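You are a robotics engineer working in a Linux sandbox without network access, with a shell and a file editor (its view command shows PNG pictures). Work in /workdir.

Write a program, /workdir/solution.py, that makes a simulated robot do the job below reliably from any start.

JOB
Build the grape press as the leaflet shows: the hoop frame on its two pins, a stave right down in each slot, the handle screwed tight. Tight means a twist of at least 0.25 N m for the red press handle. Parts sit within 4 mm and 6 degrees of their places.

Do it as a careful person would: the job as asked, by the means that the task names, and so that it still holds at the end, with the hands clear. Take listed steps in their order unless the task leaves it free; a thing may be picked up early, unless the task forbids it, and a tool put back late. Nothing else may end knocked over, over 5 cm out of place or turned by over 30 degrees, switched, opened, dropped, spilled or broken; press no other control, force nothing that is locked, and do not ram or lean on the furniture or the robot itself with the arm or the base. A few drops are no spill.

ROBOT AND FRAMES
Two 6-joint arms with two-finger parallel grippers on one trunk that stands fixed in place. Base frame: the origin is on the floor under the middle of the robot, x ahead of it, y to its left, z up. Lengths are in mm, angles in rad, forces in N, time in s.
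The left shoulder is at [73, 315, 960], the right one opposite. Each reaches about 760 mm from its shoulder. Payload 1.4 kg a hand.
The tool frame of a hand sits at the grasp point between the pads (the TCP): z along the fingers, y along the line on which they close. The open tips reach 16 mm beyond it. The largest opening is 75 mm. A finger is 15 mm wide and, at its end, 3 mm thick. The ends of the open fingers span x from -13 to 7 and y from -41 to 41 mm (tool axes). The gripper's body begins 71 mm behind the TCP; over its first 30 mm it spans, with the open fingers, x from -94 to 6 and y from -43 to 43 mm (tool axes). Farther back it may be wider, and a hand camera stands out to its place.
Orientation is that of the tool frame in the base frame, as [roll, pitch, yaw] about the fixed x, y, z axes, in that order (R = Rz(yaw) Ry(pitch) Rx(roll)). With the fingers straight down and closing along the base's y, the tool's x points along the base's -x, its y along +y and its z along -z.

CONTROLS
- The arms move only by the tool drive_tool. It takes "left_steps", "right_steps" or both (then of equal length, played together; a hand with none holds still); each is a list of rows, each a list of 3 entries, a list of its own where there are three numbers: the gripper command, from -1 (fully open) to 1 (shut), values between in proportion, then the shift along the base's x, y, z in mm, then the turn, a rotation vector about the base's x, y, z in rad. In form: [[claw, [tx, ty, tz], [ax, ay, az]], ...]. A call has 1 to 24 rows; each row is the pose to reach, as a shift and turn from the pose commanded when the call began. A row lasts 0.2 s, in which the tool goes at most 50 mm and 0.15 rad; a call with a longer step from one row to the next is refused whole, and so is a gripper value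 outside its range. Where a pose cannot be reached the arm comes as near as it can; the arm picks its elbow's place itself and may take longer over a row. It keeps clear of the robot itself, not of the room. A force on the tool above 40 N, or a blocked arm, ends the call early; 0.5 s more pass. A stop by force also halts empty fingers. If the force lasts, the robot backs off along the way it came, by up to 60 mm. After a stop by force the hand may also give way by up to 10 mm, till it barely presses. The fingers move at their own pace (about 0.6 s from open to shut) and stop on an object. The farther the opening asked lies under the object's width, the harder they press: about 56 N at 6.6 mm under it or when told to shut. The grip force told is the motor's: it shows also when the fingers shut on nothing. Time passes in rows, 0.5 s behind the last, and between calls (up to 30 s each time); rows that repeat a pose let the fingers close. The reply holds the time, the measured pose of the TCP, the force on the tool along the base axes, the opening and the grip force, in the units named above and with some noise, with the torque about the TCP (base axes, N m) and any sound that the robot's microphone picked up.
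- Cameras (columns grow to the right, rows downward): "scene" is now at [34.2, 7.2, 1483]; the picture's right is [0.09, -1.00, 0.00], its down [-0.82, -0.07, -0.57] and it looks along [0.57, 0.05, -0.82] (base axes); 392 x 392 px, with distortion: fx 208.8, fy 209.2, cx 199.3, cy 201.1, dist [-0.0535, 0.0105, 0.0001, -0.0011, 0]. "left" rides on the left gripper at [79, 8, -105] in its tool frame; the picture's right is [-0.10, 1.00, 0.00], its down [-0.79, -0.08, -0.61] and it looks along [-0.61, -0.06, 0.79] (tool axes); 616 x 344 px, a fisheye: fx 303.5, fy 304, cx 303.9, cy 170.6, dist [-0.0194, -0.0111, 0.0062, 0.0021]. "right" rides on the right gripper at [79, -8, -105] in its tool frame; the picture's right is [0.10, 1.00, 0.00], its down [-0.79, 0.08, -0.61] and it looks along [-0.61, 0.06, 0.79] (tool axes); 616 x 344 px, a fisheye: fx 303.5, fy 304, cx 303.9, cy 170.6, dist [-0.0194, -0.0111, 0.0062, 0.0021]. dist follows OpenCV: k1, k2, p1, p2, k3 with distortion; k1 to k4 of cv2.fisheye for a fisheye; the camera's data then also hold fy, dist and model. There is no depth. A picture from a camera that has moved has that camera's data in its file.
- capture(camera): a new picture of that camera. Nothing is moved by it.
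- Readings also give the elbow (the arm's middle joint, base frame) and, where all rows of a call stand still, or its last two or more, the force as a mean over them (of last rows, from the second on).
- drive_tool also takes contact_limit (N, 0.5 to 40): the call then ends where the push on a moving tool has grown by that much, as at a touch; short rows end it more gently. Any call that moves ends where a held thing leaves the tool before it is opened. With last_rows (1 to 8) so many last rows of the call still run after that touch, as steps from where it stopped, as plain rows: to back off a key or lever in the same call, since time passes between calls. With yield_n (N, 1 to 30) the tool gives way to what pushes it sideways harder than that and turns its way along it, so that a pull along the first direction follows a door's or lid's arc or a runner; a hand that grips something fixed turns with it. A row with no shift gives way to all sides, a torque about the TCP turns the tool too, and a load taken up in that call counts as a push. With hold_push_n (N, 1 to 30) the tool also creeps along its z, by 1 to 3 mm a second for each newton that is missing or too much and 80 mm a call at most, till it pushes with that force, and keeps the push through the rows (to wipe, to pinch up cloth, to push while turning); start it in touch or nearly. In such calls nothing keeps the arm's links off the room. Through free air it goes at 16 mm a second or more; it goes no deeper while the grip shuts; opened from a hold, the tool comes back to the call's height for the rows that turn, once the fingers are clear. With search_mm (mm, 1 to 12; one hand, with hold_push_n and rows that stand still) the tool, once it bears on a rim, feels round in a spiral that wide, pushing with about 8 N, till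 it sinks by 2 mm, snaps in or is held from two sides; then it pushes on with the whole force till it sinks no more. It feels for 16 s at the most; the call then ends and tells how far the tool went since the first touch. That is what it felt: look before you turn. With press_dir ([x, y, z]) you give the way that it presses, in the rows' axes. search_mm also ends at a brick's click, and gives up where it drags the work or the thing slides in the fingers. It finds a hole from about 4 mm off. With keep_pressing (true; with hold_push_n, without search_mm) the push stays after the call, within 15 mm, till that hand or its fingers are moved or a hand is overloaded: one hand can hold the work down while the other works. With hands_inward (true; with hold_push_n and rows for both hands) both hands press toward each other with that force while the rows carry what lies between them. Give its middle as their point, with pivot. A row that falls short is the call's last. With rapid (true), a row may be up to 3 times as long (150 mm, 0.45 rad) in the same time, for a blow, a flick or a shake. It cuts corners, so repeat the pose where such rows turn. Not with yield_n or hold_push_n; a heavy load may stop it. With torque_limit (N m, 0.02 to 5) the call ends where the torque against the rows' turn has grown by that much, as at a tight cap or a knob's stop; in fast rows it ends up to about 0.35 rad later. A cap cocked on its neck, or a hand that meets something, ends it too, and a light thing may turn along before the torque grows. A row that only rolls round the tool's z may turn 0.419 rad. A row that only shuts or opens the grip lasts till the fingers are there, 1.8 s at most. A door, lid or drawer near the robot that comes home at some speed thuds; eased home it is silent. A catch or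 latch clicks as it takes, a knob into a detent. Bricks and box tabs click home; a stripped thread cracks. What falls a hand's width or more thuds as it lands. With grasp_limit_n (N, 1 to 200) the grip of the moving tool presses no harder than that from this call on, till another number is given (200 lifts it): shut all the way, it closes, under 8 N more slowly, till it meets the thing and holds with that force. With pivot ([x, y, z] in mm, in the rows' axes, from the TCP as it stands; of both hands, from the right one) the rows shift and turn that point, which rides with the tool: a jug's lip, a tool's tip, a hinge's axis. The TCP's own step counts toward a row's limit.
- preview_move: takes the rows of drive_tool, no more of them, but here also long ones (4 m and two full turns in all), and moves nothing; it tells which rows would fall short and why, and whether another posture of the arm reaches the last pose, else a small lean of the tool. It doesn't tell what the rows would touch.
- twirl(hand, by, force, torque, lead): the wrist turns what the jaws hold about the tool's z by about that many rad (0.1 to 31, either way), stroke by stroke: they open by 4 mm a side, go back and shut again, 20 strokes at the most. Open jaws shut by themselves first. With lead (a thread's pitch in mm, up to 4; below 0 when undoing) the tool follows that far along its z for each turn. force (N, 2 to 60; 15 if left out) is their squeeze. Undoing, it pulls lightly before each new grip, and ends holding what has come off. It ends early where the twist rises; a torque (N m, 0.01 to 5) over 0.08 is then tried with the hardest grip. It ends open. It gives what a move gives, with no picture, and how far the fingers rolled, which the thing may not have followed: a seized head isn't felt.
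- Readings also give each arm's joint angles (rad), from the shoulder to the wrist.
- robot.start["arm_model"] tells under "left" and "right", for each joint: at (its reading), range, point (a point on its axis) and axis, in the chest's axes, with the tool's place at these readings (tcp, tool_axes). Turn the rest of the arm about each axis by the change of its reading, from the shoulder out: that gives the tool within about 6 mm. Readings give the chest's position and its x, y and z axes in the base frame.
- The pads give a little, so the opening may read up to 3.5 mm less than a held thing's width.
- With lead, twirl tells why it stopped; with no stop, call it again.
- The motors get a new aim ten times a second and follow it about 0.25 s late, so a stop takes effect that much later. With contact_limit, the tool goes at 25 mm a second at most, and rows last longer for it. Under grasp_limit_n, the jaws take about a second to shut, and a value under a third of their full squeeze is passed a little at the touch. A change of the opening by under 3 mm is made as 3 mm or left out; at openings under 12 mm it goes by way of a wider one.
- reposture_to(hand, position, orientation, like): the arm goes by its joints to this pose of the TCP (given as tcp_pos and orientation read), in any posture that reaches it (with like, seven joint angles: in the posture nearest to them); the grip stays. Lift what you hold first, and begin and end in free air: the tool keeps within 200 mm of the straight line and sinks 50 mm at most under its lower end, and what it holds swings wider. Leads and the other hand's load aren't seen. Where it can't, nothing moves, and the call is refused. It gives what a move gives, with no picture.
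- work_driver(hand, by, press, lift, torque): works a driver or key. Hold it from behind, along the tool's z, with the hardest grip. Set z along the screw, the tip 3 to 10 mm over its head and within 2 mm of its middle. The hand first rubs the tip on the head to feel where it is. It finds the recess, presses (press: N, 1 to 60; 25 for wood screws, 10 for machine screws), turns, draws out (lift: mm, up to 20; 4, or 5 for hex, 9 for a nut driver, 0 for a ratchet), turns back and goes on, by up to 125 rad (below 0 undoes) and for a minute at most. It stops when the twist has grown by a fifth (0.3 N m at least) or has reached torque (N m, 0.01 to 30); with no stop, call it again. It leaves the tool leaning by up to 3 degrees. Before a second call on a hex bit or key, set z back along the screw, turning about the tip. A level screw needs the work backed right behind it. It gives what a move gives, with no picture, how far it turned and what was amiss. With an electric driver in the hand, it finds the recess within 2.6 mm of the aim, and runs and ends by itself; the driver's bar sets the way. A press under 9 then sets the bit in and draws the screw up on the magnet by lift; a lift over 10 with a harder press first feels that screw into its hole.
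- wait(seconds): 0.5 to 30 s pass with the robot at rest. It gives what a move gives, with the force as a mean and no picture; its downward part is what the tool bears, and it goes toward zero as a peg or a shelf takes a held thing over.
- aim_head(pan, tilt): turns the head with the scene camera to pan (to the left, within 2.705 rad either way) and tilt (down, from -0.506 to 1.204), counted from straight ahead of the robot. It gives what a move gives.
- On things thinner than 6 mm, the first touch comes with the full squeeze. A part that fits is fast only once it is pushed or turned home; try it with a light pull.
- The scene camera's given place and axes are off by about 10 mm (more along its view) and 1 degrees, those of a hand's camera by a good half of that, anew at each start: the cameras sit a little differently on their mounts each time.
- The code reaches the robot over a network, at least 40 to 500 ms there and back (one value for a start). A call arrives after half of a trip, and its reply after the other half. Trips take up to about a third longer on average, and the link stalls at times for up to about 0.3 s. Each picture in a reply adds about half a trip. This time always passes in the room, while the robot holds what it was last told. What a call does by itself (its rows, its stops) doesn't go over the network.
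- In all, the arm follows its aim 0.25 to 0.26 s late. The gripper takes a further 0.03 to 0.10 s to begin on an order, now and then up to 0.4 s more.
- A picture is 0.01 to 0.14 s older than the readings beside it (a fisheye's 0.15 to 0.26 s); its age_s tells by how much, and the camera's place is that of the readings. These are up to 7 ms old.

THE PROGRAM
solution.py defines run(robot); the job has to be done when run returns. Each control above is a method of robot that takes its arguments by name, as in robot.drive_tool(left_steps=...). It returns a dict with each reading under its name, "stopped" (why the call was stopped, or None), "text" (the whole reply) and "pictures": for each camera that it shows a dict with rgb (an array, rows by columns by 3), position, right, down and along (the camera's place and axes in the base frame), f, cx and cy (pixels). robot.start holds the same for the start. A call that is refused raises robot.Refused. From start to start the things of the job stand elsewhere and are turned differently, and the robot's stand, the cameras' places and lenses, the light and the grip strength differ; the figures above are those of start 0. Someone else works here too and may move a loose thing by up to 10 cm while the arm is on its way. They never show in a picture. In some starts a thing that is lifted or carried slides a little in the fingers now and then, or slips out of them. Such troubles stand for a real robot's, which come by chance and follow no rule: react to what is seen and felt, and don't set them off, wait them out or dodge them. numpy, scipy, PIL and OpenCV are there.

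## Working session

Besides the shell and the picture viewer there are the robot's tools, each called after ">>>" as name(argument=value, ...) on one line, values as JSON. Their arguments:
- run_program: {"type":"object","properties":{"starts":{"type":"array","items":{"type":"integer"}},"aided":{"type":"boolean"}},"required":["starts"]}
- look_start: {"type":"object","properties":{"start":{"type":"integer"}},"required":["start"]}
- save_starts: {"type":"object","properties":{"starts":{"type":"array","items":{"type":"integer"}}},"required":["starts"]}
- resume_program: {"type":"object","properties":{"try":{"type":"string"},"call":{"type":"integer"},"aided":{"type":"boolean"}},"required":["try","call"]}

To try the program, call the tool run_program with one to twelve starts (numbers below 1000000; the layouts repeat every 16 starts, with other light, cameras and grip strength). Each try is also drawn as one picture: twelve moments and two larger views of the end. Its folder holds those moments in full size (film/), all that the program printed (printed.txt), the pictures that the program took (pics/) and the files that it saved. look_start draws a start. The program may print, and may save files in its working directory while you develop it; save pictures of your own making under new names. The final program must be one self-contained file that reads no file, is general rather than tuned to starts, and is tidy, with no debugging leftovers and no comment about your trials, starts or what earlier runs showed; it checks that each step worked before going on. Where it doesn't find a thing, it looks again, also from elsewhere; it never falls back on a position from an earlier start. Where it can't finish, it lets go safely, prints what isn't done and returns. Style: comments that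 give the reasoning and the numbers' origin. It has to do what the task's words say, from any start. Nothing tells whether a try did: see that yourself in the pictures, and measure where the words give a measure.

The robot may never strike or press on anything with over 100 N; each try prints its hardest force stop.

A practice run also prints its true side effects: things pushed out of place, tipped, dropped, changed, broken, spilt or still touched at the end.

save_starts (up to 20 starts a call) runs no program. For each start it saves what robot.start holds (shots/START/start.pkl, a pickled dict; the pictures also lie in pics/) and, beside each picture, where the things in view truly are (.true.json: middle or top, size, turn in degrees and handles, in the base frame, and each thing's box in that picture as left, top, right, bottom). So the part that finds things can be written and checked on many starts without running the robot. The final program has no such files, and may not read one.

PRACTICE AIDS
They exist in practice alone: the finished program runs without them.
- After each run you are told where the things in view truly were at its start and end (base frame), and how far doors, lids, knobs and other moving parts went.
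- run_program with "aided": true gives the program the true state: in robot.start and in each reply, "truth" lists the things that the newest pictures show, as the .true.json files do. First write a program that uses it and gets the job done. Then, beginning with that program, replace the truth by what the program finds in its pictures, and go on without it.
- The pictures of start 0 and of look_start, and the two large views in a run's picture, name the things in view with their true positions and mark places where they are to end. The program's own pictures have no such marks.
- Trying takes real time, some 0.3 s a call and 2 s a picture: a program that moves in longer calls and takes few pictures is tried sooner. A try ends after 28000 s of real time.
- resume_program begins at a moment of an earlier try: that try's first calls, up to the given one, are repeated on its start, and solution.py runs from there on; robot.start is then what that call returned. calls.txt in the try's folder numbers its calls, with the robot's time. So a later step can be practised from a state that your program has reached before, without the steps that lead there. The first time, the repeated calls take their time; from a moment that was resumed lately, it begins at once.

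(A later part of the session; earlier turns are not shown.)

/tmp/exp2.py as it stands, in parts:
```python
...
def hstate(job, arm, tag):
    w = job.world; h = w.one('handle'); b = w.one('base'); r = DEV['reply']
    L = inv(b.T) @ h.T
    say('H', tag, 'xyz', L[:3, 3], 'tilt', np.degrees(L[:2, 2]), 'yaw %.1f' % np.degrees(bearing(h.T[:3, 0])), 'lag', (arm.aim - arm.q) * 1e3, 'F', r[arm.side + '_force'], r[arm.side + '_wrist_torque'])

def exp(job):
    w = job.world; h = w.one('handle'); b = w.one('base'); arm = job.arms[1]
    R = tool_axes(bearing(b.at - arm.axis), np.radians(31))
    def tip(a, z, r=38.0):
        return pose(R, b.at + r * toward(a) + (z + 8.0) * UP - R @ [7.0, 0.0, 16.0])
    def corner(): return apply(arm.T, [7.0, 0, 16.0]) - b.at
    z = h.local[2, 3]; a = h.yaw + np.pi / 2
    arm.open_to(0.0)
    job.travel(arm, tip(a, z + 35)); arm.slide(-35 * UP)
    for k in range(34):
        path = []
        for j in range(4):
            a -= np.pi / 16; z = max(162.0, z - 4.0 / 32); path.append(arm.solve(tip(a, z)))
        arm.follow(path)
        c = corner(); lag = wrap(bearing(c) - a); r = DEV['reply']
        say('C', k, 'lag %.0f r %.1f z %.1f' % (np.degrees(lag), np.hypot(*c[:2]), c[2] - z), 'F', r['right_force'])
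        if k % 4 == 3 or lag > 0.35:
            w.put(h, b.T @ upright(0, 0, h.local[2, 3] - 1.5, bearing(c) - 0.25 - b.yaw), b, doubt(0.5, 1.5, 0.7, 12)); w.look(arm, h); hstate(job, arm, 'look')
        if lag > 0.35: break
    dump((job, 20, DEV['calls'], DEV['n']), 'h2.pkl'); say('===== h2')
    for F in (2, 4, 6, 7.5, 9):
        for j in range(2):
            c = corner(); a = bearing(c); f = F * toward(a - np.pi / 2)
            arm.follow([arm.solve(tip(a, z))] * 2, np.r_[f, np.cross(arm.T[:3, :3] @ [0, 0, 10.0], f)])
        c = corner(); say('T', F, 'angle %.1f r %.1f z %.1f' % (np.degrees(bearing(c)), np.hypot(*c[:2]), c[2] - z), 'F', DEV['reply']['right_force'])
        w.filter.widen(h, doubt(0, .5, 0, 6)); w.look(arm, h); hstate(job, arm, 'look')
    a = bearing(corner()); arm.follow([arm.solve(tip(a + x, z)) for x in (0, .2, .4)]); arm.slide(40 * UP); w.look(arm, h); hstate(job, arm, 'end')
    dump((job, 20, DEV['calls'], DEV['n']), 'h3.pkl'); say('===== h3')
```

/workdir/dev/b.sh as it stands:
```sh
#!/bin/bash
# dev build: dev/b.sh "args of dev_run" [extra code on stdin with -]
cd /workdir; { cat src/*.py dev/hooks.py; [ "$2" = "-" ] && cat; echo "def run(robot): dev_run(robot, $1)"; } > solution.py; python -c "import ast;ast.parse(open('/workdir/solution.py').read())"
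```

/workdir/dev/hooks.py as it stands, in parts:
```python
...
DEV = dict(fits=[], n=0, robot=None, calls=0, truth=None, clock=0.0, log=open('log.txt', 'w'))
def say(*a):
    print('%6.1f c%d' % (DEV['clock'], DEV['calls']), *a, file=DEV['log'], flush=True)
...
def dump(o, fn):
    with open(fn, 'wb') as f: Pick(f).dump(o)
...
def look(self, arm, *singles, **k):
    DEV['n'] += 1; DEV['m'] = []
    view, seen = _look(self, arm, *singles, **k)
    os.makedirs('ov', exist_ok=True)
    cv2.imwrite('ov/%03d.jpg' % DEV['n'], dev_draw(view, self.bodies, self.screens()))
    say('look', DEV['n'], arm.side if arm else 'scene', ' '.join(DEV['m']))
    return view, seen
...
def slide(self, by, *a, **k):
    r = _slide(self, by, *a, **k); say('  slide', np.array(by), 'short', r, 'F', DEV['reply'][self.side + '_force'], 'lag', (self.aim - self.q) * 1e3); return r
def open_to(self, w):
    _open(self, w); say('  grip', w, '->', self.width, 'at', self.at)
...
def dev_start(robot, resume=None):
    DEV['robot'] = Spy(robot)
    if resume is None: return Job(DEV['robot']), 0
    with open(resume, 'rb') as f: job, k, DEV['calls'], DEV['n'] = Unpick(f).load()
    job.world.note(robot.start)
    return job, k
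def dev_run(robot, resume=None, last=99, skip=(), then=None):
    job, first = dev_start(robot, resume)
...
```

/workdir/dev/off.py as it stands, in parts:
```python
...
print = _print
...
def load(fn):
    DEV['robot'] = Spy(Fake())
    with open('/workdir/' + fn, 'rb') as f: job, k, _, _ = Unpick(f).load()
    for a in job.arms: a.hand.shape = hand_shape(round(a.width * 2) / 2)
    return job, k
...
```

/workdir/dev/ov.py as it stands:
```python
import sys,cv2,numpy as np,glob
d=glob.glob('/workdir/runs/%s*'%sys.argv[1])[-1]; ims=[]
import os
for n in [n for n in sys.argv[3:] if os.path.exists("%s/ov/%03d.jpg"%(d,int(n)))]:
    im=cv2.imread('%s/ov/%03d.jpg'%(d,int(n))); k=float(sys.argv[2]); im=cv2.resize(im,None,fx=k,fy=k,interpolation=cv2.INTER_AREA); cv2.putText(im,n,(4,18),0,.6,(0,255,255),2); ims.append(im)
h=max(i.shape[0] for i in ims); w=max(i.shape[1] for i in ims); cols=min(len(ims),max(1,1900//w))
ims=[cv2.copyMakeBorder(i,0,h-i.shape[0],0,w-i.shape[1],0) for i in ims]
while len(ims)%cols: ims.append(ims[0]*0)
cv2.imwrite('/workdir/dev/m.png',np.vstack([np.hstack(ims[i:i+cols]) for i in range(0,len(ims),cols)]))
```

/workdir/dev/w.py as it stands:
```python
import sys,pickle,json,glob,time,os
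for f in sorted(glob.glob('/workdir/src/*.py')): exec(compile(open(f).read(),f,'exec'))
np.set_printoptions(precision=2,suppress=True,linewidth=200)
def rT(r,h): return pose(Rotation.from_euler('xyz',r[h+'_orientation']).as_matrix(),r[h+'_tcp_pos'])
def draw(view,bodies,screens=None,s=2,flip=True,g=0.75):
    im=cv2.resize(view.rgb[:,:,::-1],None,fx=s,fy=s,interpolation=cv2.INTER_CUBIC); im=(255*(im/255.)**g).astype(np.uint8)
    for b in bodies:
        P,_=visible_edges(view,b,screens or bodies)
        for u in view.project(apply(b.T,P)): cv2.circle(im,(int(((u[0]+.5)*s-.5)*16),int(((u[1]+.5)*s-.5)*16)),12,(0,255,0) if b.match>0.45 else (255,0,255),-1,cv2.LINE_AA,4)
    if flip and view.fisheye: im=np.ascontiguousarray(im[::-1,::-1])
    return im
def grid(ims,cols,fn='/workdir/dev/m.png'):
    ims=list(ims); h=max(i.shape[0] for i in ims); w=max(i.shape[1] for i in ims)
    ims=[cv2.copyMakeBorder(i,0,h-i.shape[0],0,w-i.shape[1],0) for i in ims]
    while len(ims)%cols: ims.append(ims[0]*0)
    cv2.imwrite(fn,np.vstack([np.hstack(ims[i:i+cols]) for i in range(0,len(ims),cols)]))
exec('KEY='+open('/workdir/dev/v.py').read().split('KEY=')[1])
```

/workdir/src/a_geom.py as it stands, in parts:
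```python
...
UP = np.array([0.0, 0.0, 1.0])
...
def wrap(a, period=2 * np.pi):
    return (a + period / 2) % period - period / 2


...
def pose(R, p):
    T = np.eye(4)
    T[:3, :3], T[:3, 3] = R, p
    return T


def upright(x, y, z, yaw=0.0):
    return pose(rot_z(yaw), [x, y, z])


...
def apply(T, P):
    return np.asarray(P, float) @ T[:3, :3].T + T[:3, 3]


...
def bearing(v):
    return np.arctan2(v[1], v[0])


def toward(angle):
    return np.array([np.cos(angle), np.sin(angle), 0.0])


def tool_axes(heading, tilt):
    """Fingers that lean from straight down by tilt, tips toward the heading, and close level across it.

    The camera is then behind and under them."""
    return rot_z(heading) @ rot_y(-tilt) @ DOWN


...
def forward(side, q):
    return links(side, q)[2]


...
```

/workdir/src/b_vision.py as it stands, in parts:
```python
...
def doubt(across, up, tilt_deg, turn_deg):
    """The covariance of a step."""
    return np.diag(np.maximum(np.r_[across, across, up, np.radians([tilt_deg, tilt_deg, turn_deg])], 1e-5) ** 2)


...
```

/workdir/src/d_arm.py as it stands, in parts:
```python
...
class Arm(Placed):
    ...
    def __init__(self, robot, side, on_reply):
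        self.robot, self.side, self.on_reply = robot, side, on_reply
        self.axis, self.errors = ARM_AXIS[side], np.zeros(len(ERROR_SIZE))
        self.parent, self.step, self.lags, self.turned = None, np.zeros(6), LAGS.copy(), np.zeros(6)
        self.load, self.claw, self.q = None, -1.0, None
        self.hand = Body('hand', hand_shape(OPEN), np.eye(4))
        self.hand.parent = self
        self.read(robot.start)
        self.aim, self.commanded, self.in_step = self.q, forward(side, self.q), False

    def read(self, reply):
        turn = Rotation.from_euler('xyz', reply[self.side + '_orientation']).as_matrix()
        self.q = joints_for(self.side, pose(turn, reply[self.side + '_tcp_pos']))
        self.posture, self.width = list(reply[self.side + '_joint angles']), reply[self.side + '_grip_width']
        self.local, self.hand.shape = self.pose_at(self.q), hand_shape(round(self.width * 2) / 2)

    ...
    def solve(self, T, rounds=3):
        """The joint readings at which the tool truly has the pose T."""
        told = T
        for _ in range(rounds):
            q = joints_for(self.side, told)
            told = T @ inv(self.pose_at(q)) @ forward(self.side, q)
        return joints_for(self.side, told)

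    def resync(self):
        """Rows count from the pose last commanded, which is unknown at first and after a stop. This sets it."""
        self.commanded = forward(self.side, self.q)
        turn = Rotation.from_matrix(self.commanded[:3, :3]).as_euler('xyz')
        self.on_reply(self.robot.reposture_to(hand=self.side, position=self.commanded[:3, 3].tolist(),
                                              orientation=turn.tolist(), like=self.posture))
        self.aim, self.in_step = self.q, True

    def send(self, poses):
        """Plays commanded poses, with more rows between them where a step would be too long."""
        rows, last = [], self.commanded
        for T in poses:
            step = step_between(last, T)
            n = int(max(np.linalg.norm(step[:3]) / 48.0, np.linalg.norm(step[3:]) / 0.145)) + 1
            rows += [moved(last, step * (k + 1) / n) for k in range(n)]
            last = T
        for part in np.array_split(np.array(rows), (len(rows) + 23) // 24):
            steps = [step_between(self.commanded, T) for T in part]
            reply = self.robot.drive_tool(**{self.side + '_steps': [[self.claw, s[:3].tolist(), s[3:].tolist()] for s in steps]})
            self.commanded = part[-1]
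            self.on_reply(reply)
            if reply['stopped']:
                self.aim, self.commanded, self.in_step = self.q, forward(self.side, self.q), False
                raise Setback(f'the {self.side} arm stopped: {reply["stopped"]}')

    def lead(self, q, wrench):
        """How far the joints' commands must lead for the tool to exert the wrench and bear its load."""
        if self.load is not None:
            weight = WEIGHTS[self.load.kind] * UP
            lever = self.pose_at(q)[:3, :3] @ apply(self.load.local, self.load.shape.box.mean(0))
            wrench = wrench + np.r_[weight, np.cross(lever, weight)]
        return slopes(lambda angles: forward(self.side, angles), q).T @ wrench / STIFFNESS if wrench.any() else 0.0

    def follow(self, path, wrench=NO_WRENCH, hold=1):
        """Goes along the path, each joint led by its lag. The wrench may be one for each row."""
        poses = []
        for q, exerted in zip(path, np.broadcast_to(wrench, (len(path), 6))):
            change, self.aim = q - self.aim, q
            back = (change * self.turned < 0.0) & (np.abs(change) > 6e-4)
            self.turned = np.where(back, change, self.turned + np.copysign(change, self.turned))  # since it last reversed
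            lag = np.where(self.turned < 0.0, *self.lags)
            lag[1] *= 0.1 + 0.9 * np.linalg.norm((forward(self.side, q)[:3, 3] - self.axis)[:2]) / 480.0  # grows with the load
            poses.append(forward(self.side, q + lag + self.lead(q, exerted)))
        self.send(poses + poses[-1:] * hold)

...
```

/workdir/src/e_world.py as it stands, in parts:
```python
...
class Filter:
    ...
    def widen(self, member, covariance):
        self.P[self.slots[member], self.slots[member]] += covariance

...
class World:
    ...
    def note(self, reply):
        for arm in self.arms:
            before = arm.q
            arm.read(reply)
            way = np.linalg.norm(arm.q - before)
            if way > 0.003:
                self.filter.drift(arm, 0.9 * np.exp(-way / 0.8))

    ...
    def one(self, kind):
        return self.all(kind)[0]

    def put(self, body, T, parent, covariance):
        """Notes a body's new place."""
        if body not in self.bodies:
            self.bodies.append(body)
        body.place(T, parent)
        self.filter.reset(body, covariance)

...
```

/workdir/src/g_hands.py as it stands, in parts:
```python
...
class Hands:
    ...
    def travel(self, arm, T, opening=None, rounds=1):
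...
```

```bash
cd /workdir && python - <<'E'
s=open('/tmp/exp1.py').read()
s=s[:s.index('def exp(')]+'''
def exp(job):
    w = job.world; h = w.one('handle'); b = w.one('base'); arm = job.arms[1]
    psi = bearing(b.at - arm.axis); tau = np.radians(40); R = tool_axes(psi, tau); P = np.array([-2.0, 0, 2.0])
    def tip(a, z, r=42.0):
        return pose(R, b.at + r * toward(a) + (z + 16.0) * UP - R @ P)
    def corner(): return apply(arm.T, P) - b.at
    def push(a, F):
        f = F * toward(a - np.pi / 2); return np.r_[f - UP * np.tan(tau) * max(0, -f @ toward(psi)), 0, 0, 0]
    z = h.local[2, 3]; a = h.yaw + np.pi / 2
    arm.open_to(0.0)
    job.travel(arm, tip(a, z + 45)); arm.slide(-45 * UP)
    for k in range(64):
        path = []; ws = []
        for j in range(4):
            a -= np.pi / 16; z = max(162.0, z - 2.2 / 32); path.append(arm.solve(tip(a, z))); ws.append(push(a, 2.0))
        arm.follow(path, np.array(ws))
        c = corner(); lag = wrap(bearing(c) - a); r = DEV['reply']
        if k < 9 or lag > 0.2 or k % 8 == 0: say('C', k, 'phi %.0f lag %.0f r %.1f z %.1f' % (np.degrees(wrap(a - psi)), np.degrees(lag), np.hypot(*c[:2]), c[2] - z - 16), 'F', r['right_force'])
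        if k % 8 == 7 or lag > 0.45:
            w.put(h, b.T @ upright(0, 0, z, bearing(c) - 0.35 - b.yaw), b, doubt(0.5, 2.5, 0.7, 12)); w.look(arm, h); hstate(job, arm, 'look'); z = h.local[2, 3]
        if lag > 0.45: break
    a = bearing(corner()); arm.follow([arm.solve(tip(a + x, z)) for x in (0, .2, .4)]); arm.slide(45 * UP); w.look(arm, h); hstate(job, arm, 'end')
    dump((job, 20, DEV['calls'], DEV['n']), 'h2.pkl'); say('===== h2')
    rod = psi + (h.yaw - psi - 0.2) % np.pi + 0.2
    say('rod phi', np.degrees(rod - psi))
    job.travel(arm, tip(rod + 0.65, z + 45, 46)); arm.slide(-45 * UP); a = rod + 0.3
    for F in (2, 4, 5.5, 7, 8.5, 10):
        for j in range(2):
            f = F * toward(h.yaw - np.pi / 2 + np.pi * round((rod - h.yaw) / np.pi))
            arm.follow([arm.solve(tip(a, z, 46))] * 2, np.r_[f, 0, 0, 0]); c = corner(); a = bearing(c)
        say('T', F, 'angle %.1f r %.1f z %.1f' % (np.degrees(bearing(c)), np.hypot(*c[:2]), c[2] - z - 16), 'F', DEV['reply']['right_force'])
        w.filter.widen(h, doubt(0, .5, 0, 6)); w.look(arm, h); hstate(job, arm, 'look'); say('  base', b.at, np.degrees(b.yaw))
    a = bearing(corner()); arm.follow([arm.solve(tip(a + x, z)) for x in (0, .2, .4)]); arm.slide(40 * UP); w.look(arm, h); hstate(job, arm, 'end')
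    dump((job, 20, DEV['calls'], DEV['n']), 'h3.pkl'); say('===== h3')
'''
open('/tmp/exp2.py','w').write(s)
E
dev/b.sh "resume='/workdir/runs/024_start7/h1.pkl', last=19, then=exp" - < /tmp/exp2.py
```

```text
(no output)
```

>>> resume_program(try="024_start7", call=415)

```text
start 7: the program ran to its end; ended at 1018 s after 85 calls; force stops 0; side effects: none; picture: runs/026_start7/film.png
truly, at the start (base frame, mm): grape press base middle [408.0, 57.0, 830.0], turned -88.0 degrees; steel strainer middle [536.0, -158.0, 751.0], turned 174.0 degrees; round pressing board middle [484.0, -389.0, 755.0], turned 129.0 degrees; pressing block middle [418.0, -136.0, 749.0], turned -83.0 degrees; pressing block middle [342.0, -186.0, 749.0], turned -107.0 degrees; pressing block middle [258.0, -170.0, 749.0], turned 64.0 degrees; brass thrust collar middle [456.0, -264.0, 751.0], turned -69.0 degrees; slotted hoop frame middle [490.0, 339.0, 782.0], turned -97.0 degrees; oak stave middle [263.0, 443.0, 802.0], turned -81.0 degrees; oak stave middle [269.0, 402.0, 802.0], turned -81.0 degrees; oak stave middle [276.0, 360.0, 802.0], turned -81.0 degrees; oak stave middle [282.0, 319.0, 802.0], turned -81.0 degrees; oak stave middle [288.0, 277.0, 802.0], turned -81.0 degrees; oak stave middle [295.0, 236.0, 802.0], turned -81.0 degrees; oak stave middle [315.0, 451.0, 802.0], turned -81.0 degrees; oak stave middle [321.0, 410.0, 802.0], turned -81.0 degrees
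truly, at the end (base frame, mm): grape press base middle [408.0, 57.0, 830.0], turned -89.0 degrees; round pressing board middle [419.0, 59.0, 811.0], turned -175.0 degrees; pressing block middle [420.0, 58.0, 871.0], turned -88.0 degrees; pressing block middle [420.0, 59.0, 853.0], turned -177.0 degrees; pressing block middle [418.0, 59.0, 835.0], turned 92.0 degrees; brass thrust collar middle [420.0, 59.0, 891.0], turned -29.0 degrees; slotted hoop frame middle [419.0, 58.0, 816.0], turned -89.0 degrees; oak stave middle [451.0, 118.0, 832.0], turned 152.0 degrees; oak stave middle [487.0, 60.0, 832.0], turned -89.0 degrees; oak stave middle [454.0, 0.0, 832.0], turned -149.0 degrees; oak stave middle [421.0, -9.0, 832.0], turned -178.0 degrees; oak stave middle [479.0, 26.0, 832.0], turned -119.0 degrees; oak stave middle [387.0, -1.0, 832.0], turned 151.0 degrees; oak stave middle [351.0, 57.0, 832.0], turned -89.0 degrees; oak stave middle [384.0, 116.0, 832.0], turned -149.0 degrees; oak stave middle [418.0, 126.0, 832.0], turned 1.0 degrees
```

```bash
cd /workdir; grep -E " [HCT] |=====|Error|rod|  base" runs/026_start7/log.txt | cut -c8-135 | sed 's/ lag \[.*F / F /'
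```

```text
c419 C 0 phi 1 lag -16 r 43.4 z 2.1 F [-1.5, -0.2, -0.6]
c420 C 1 phi -44 lag -1 r 43.6 z 2.2 F [0.6, 3.2, 1.1]
c421 C 2 phi -89 lag -0 r 39.0 z 1.4 F [1.6, 0.2, 1.9]
c422 C 3 phi -134 lag -6 r 40.0 z -0.6 F [1.6, 0.4, 1.0]
c423 C 4 phi -179 lag -2 r 39.1 z 1.5 F [1.5, -1.0, 0.1]
c424 C 5 phi 136 lag -3 r 40.7 z 2.7 F [1.2, -0.6, -0.3]
c425 C 6 phi 91 lag -5 r 36.9 z 3.6 F [-0.4, -2.3, 0.4]
c426 C 7 phi 46 lag -9 r 39.7 z 4.3 F [-1.6, -1.5, -0.2]
c427 H look xyz [  0.4  -0.2 170.9] tilt [-0.1  0.6] yaw 67.1 F [-1.6, -1.5, -0.2] [-0
c428 C 8 phi 1 lag -7 r 40.8 z 2.8 F [-3.2, -0.9, -0.3]
c436 H look xyz [  0.2  -0.2 169.1] tilt [-0.   0.5] yaw 66.9 F [-0.9, -1.4, -0.7] [0.02, 0.
c437 C 16 phi 1 lag -6 r 41.0 z 3.7 F [-2.1, -1.6, 0.7]
c445 H look xyz [  1.9  -1.4 168.2] tilt [-0.5  0.9] yaw 66.3 F [-2.2, -1.2, -0.9] [-0
c446 C 24 phi 1 lag -5 r 40.2 z 2.5 F [-1.6, -0.1, 0.8]
c454 H look xyz [  0.7  -0.2 166. ] tilt [0.1 0.7] yaw 65.7 F [-1.3, -0.9, 1.5] [0.0, 0.01, 
c455 C 32 phi 1 lag -6 r 41.4 z 4.3 F [-0.8, 0.3, -0.3]
c463 H look xyz [  0.5  -0.2 164.1] tilt [0.2 0.5] yaw 65.9 F [-1.8, -1.6, -1.1] [-0.01, 0.0
c464 C 40 phi 1 lag -6 r 40.9 z 3.9 F [-1.7, -1.2, -0.5]
c472 H look xyz [  0.6   0.1 162.4] tilt [-0.1  0.3] yaw 80.6 F [-4.0, -3.4, 2.3] [-0.
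c473 C 48 phi 1 lag 45 r 35.1 z 3.5 F [-8.1, -1.0, 3.4]
c474 H look xyz [  0.1  -0.1 162.1] tilt [-0.2  0.3] yaw 73.0 F [-8.1, -1.0, 3.4] [0.0
c477 H end xyz [  0.2  -0.2 162.2] tilt [-0.1  0.4] yaw 73.1 F [0.2, 0.6, -0.7] [0.02,
c477 ===== h2
c477 rod phi 28.39656648289548
c481 T 2 angle 89.2 r 40.3 z 0.6 F [-3.4, -2.1, 0.6]
c482 H look xyz [  0.4  -0.3 162.3] tilt [-0.1  0.5] yaw 72.5 F [-3.4, -2.1, 0.6] [0.0
c482   base [420.8  57.4 740. ] -88.76334151196109
c484 T 4 angle 90.4 r 41.9 z 1.6 F [-3.2, 0.6, -2.0]
c485 H look xyz [  0.5  -0.4 162.6] tilt [-0.1  0.6] yaw 72.3 F [-3.2, 0.6, -2.0] [-0.
c485   base [421.1  57.2 740. ] -88.78436526865927
c487 T 5.5 angle 90.8 r 41.6 z 1.2 F [-3.2, 2.9, -0.6]
c488 H look xyz [  2.   -0.9 163. ] tilt [-0.4  0.9] yaw 71.8 F [-3.2, 2.9, -0.6] [-0.
c488   base [421.2  57.3 740. ] -88.81163288806823
c490 T 7 angle 90.1 r 40.7 z 0.6 F [-6.5, 0.3, 1.4]
c491 H look xyz [  1.8  -1.  162.7] tilt [-0.5  0.9] yaw 71.5 F [-6.5, 0.3, 1.4] [0.02
c491   base [420.9  57.4 740. ] -88.8768517913872
c493 T 8.5 angle 89.7 r 41.4 z 1.2 F [-7.4, 1.7, 0.6]
c494 H look xyz [  1.7  -1.1 162.8] tilt [-0.5  1. ] yaw 71.5 F [-7.4, 1.7, 0.6] [-0.0
c494   base [421.3  57.2 740. ] -88.89158515785286
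c496 T 10 angle 89.4 r 40.7 z 1.1 F [-8.5, 1.6, -0.3]
c497 H look xyz [  1.6  -1.2 162.6] tilt [-0.5  1. ] yaw 71.0 F [-8.5, 1.6, -0.3] [-0.
c497   base [421.   57.2 740. ] -88.90925850373685
c500 H end xyz [  1.6  -1.2 162.7] tilt [-0.5  1. ] yaw 71.1 F [1.4, 0.1, -1.0] [0.03, -0.04
c500 ===== h3
```

```bash
cd /workdir
python - <<'E'
p='src/d_arm.py'; s=open(p).read()
s=s.replace('''            change, self.aim = q - self.aim, q
''','''            led = q + self.lead(q, exerted)
            change, self.aim, self.led = led - self.led, q, led
''').replace("poses.append(forward(self.side, q + lag + self.lead(q, exerted)))","poses.append(forward(self.side, led + lag))")
s=s.replace("self.aim, self.commanded, self.in_step = self.q, forward(side, self.q), False","self.forget()")
s=s.replace("                self.aim, self.commanded, self.in_step = self.q, forward(self.side, self.q), False","                self.forget()")
s=s.replace('''    def resync(self):
        """Rows count from the pose last commanded, which is unknown at first and after a stop. This sets it."""
        self.commanded = forward(self.side, self.q)
''','''    def forget(self):
        """Rows count from the pose last commanded, which is unknown at first and after a stop."""
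        self.aim, self.led, self.commanded, self.in_step = self.q, self.q, forward(self.side, self.q), False

    def resync(self):
        self.forget()
''').replace("        self.aim, self.in_step = self.q, True\n","        self.in_step = True\n")
open(p,'w').write(s)
p='dev/hooks.py'; s=open(p).read()
s=s.replace("    job.world.note(robot.start)\n","    job.world.note(robot.start)\n    for a in job.arms: a.led = getattr(a, 'led', a.aim)\n")
open(p,'w').write(s)
s=open('/tmp/exp2.py').read()
a=s.index("    z = h.local[2, 3]; a = h.yaw"); b=s.index("    rod = psi +")
s=s[:a]+"    z = 162.0\n"+s[b:]
s=s.replace("(2, 4, 5.5, 7, 8.5, 10)","(3, 8, 10, 12, 14, 16)").replace("'h3.pkl'","'h4.pkl'")
s=s.replace("""            arm.follow([arm.solve(tip(a, z, 46))] * 2, np.r_[f, 0, 0, 0]); c = corner(); a = bearing(c)""","""            arm.follow([arm.solve(tip(a, z, min(46, np.hypot(*corner()[:2]) + 2)))] * 2, np.r_[f, 0, 0, 0]); c = corner(); a = bearing(c)""")
open('/tmp/exp3.py','w').write(s)
E
dev/b.sh "resume='/workdir/runs/026_start7/h3.pkl', last=19, then=exp" - < /tmp/exp3.py
```

```text
(no output)
```

>>> resume_program(try="026_start7", call=500)

```text
start 7: the program ran to its end; ended at 1050 s after 23 calls; force stops 0; side effects: none; picture: runs/027_start7/film.png
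truly, at the start (base frame, mm): grape press base middle [408.0, 57.0, 830.0], turned -88.0 degrees; steel strainer middle [536.0, -158.0, 751.0], turned 174.0 degrees; round pressing board middle [484.0, -389.0, 755.0], turned 129.0 degrees; pressing block middle [418.0, -136.0, 749.0], turned -83.0 degrees; pressing block middle [342.0, -186.0, 749.0], turned -107.0 degrees; pressing block middle [258.0, -170.0, 749.0], turned 64.0 degrees; brass thrust collar middle [456.0, -264.0, 751.0], turned -69.0 degrees; slotted hoop frame middle [490.0, 339.0, 782.0], turned -97.0 degrees; oak stave middle [263.0, 443.0, 802.0], turned -81.0 degrees; oak stave middle [269.0, 402.0, 802.0], turned -81.0 degrees; oak stave middle [276.0, 360.0, 802.0], turned -81.0 degrees; oak stave middle [282.0, 319.0, 802.0], turned -81.0 degrees; oak stave middle [288.0, 277.0, 802.0], turned -81.0 degrees; oak stave middle [295.0, 236.0, 802.0], turned -81.0 degrees; oak stave middle [315.0, 451.0, 802.0], turned -81.0 degrees; oak stave middle [321.0, 410.0, 802.0], turned -81.0 degrees
truly, at the end (base frame, mm): grape press base middle [409.0, 57.0, 830.0], turned -89.0 degrees; round pressing board middle [420.0, 59.0, 811.0], turned -175.0 degrees; pressing block middle [421.0, 58.0, 871.0], turned -89.0 degrees; pressing block middle [421.0, 58.0, 853.0], turned -178.0 degrees; pressing block middle [419.0, 59.0, 835.0], turned 91.0 degrees; brass thrust collar middle [421.0, 59.0, 891.0], turned -29.0 degrees; slotted hoop frame middle [420.0, 58.0, 816.0], turned -89.0 degrees; oak stave middle [452.0, 118.0, 832.0], turned 151.0 degrees; oak stave middle [487.0, 60.0, 832.0], turned -89.0 degrees; oak stave middle [455.0, 0.0, 832.0], turned -149.0 degrees; oak stave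 middle [421.0, -10.0, 832.0], turned -179.0 degrees; oak stave middle [479.0, 26.0, 832.0], turned -119.0 degrees; oak stave middle [387.0, -1.0, 832.0], turned 151.0 degrees; oak stave middle [352.0, 57.0, 832.0], turned -89.0 degrees; oak stave middle [385.0, 116.0, 832.0], turned -149.0 degrees; oak stave middle [419.0, 126.0, 832.0], turned 1.0 degrees
```

```bash
cd /workdir && grep -E " [HCT] |=====|Error|rod|  base|look" runs/027_start7/log.txt | cut -c8-125 | sed 's/ lag \[.*//'; python dev/ov.py 027 .6 112 114 115
```

```text
c500 rod phi 26.475467005722386
c504 T 3 angle 84.1 r 40.1 z 4.7 F [-4.2, 0.8, 2.0]
c505 look 104 right base:0.18>>0.58/460(4.2,0.4) rack:1.00/233(4.5,0.4) handl:0.71/119(0.5,2.8)
c505 H look xyz [  1.5  -1.1 162.6] tilt [-0.5  0.9] yaw 68.1
c505   base [420.9  57.1 740. ] -88.83193824948235
c507 T 8 angle 83.5 r 40.6 z 4.3 F [-6.6, 2.3, 1.3]
c508 look 105 right base:0.15>>0.61/453(4.1,0.2) rack:1.00/236(3.8,0.4) handl:0.72/118(0.5,0.4)
c508 H look xyz [  1.4  -1.1 162.6] tilt [-0.5  0.9] yaw 67.8
c508   base [420.7  57.1 740. ] -88.83044674500167
c510 T 10 angle 84.3 r 41.3 z 4.4 F [-8.5, 3.7, 2.1]
c511 look 106 right base:0.56/457(2.1,0.3) rack:0.99/236(1.8,0.2) handl:0.77/118(0.4,0.1)
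c511 H look xyz [  1.4  -1.1 162.8] tilt [-0.4  1. ] yaw 67.9
c511   base [421.4  56.7 740. ] -88.86410287836948
c513 T 12 angle 82.3 r 40.3 z 4.4 F [-9.9, 4.0, 1.2]
c514 look 107 right base:0.15>>0.59/455(3.6,0.3) rack:1.00/234(3.7,0.4) handl:0.71>>0.77/120(0.7,1.6)
c514 H look xyz [  0.8  -1.1 162.5] tilt [-0.4  1.1] yaw 66.3
c514   base [420.9  57.  740. ] -88.91700971619011
c516 T 14 angle 73.0 r 40.3 z 3.3 F [-13.9, 3.6, 1.5]
c517 look 108 right base:0.16>>0.60/454(3.3,0.4) rack:0.99/225(3.1,0.3) handl:0.82/112(0.2,6.1)
c517 H look xyz [  0.7  -1.  162.4] tilt [-0.2  1.1] yaw 59.9
c517   base [420.8  57.  740. ] -89.14451769688674
c519 T 16 angle 65.8 r 36.8 z 6.1 F [-13.0, 6.1, 1.6]
c520 look 109 right base:0.14>>0.56/485(5.9,0.9) rack:0.98/227(5.6,0.7) handl:0.71>>0.82/112(2.0,1.6)
c520 H look xyz [  2.4  -0.6 162.6] tilt [1.2 1.8] yaw 59.5
c520   base [422.2  56.9 740.1] -89.83281933064085
c523 look 110 right base:0.11>>0.69/416(10.3,1.3) rack:0.99/203(6.8,0.4) handl:0.79/114(1.4,0.6)
c523 H end xyz [  1.7  -0.8 162.5] tilt [1.  1.4] yaw 60.5
c523 ===== h3Traceback (most recent call last):
  File "/workdir/dev/ov.py", line 6, in <module>
    h=max(i.shape[0] for i in ims); w=max(i.shape[1] for i in ims); cols=min(len(ims),max(1,1900//w))
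ValueError: max() iterable argument is empty
```

```bash
cd /workdir
cat dev/u7.py | head -40; cat > /tmp/t.py <<'E'
import sys; sys.path.insert(0,'/workdir/dev')
from off import *
src=open('/workdir/dev/u7.py').read()
import re
for s in range(16):
    t=json.load(open(glob.glob('/workdir/shots/%d/pics/*scene.true.json'%s)[0])); t=t if isinstance(t,list) else t['things']
    if s==0: print(t[0]); print([x['name'] for x in t])
E
python /tmp/t.py
```

```text
# reach study: for each layout, which steps can be planned with the base where it stands / pulled
exec(open('dev/w.py').read())
def world_of(s):
    tr={}
    for f in glob.glob(f'shots/{s}/pics/*.true.json'):
        j=json.load(open(f)); j=j if isinstance(j,list) else j.get('things',j)
        for t in j: tr[(t['name'],tuple(np.round(t['centre'][:2])))]=t
    class R: start=pickle.load(open(f'shots/{s}/start.pkl','rb'))
    w=World(R)
    for a in w.arms: a.local=pose(DOWN,[0,900*np.sign(a.axis[1]),1100])
    for k,T in truth_poses(list(tr.values())): w.put(Body(k,SHAPES[k],T),T,None,np.eye(6))
    return w
if __name__=='__main__':
  w=world_of(7); base=w.one('base'); L,R=w.arms
  for b in list(w.bodies):
    if b.kind in('block','strainer','board','collar'): w.bodies.remove(b)
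  for az in (15,30,45):
    out={}
    for r in range(700,380,-10):
      for yaw in (-90,):
        base.place(upright(*(R.axis+r*toward(np.radians(az)))[:2],740,np.radians(yaw)))
        for name,kind,z,yw,sl in (('str','strainer',35,0,66),('boa','board',57,0,50),('bl1','block',87,0,20),('bl2','block',105,np.pi/2,20),('col','collar',141,0,10)):
            if name in out: continue
            p=Body(kind,SHAPES[kind],upright(400,-500,740,0))
            g=choose_grip(w,[R],p,Place(base,upright(0,0,z,yw),190-z,sl,ALIKE[kind]))
            if g: out[name]=r
        base.place(upright(*(L.axis+r*toward(np.radians(-az)))[:2],740,np.radians(yaw)))
        fr=w.one('frame'); T0=fr.T
        if 'fra' not in out and choose_grip(w,[L],fr,Place(base,upright(0,0,35),155,0,BOTH_WAYS)): out['fra']=r
        for k in range(12):
            if k in out: continue
            pl=Place(base,upright(*(68*toward(k*np.pi/6))[:2],35,k*np.pi/6+np.pi/2),92,30,BOTH_WAYS)
            if choose_grip(w,[L],w.all('stave')[0],pl): out[k]=r
    print(az,out)
{'name': 'grape press base', 'centre': [635.0, 61.0, 830.0], 'size': [224.0, 248.0, 180.0], 'yaw': -88.0, 'tilt': 0, 'foot_top_z': [740.0, 920.0], 'box': [174, 166, 208, 203]}
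['grape press base', 'steel strainer', 'round pressing board', 'pressing block', 'pressing block', 'pressing block', 'brass thrust collar', 'slotted hoop frame', 'oak stave', 'oak stave', 'oak stave', 'oak stave', 'oak stave', 'oak stave', 'oak stave', 'oak stave']
```

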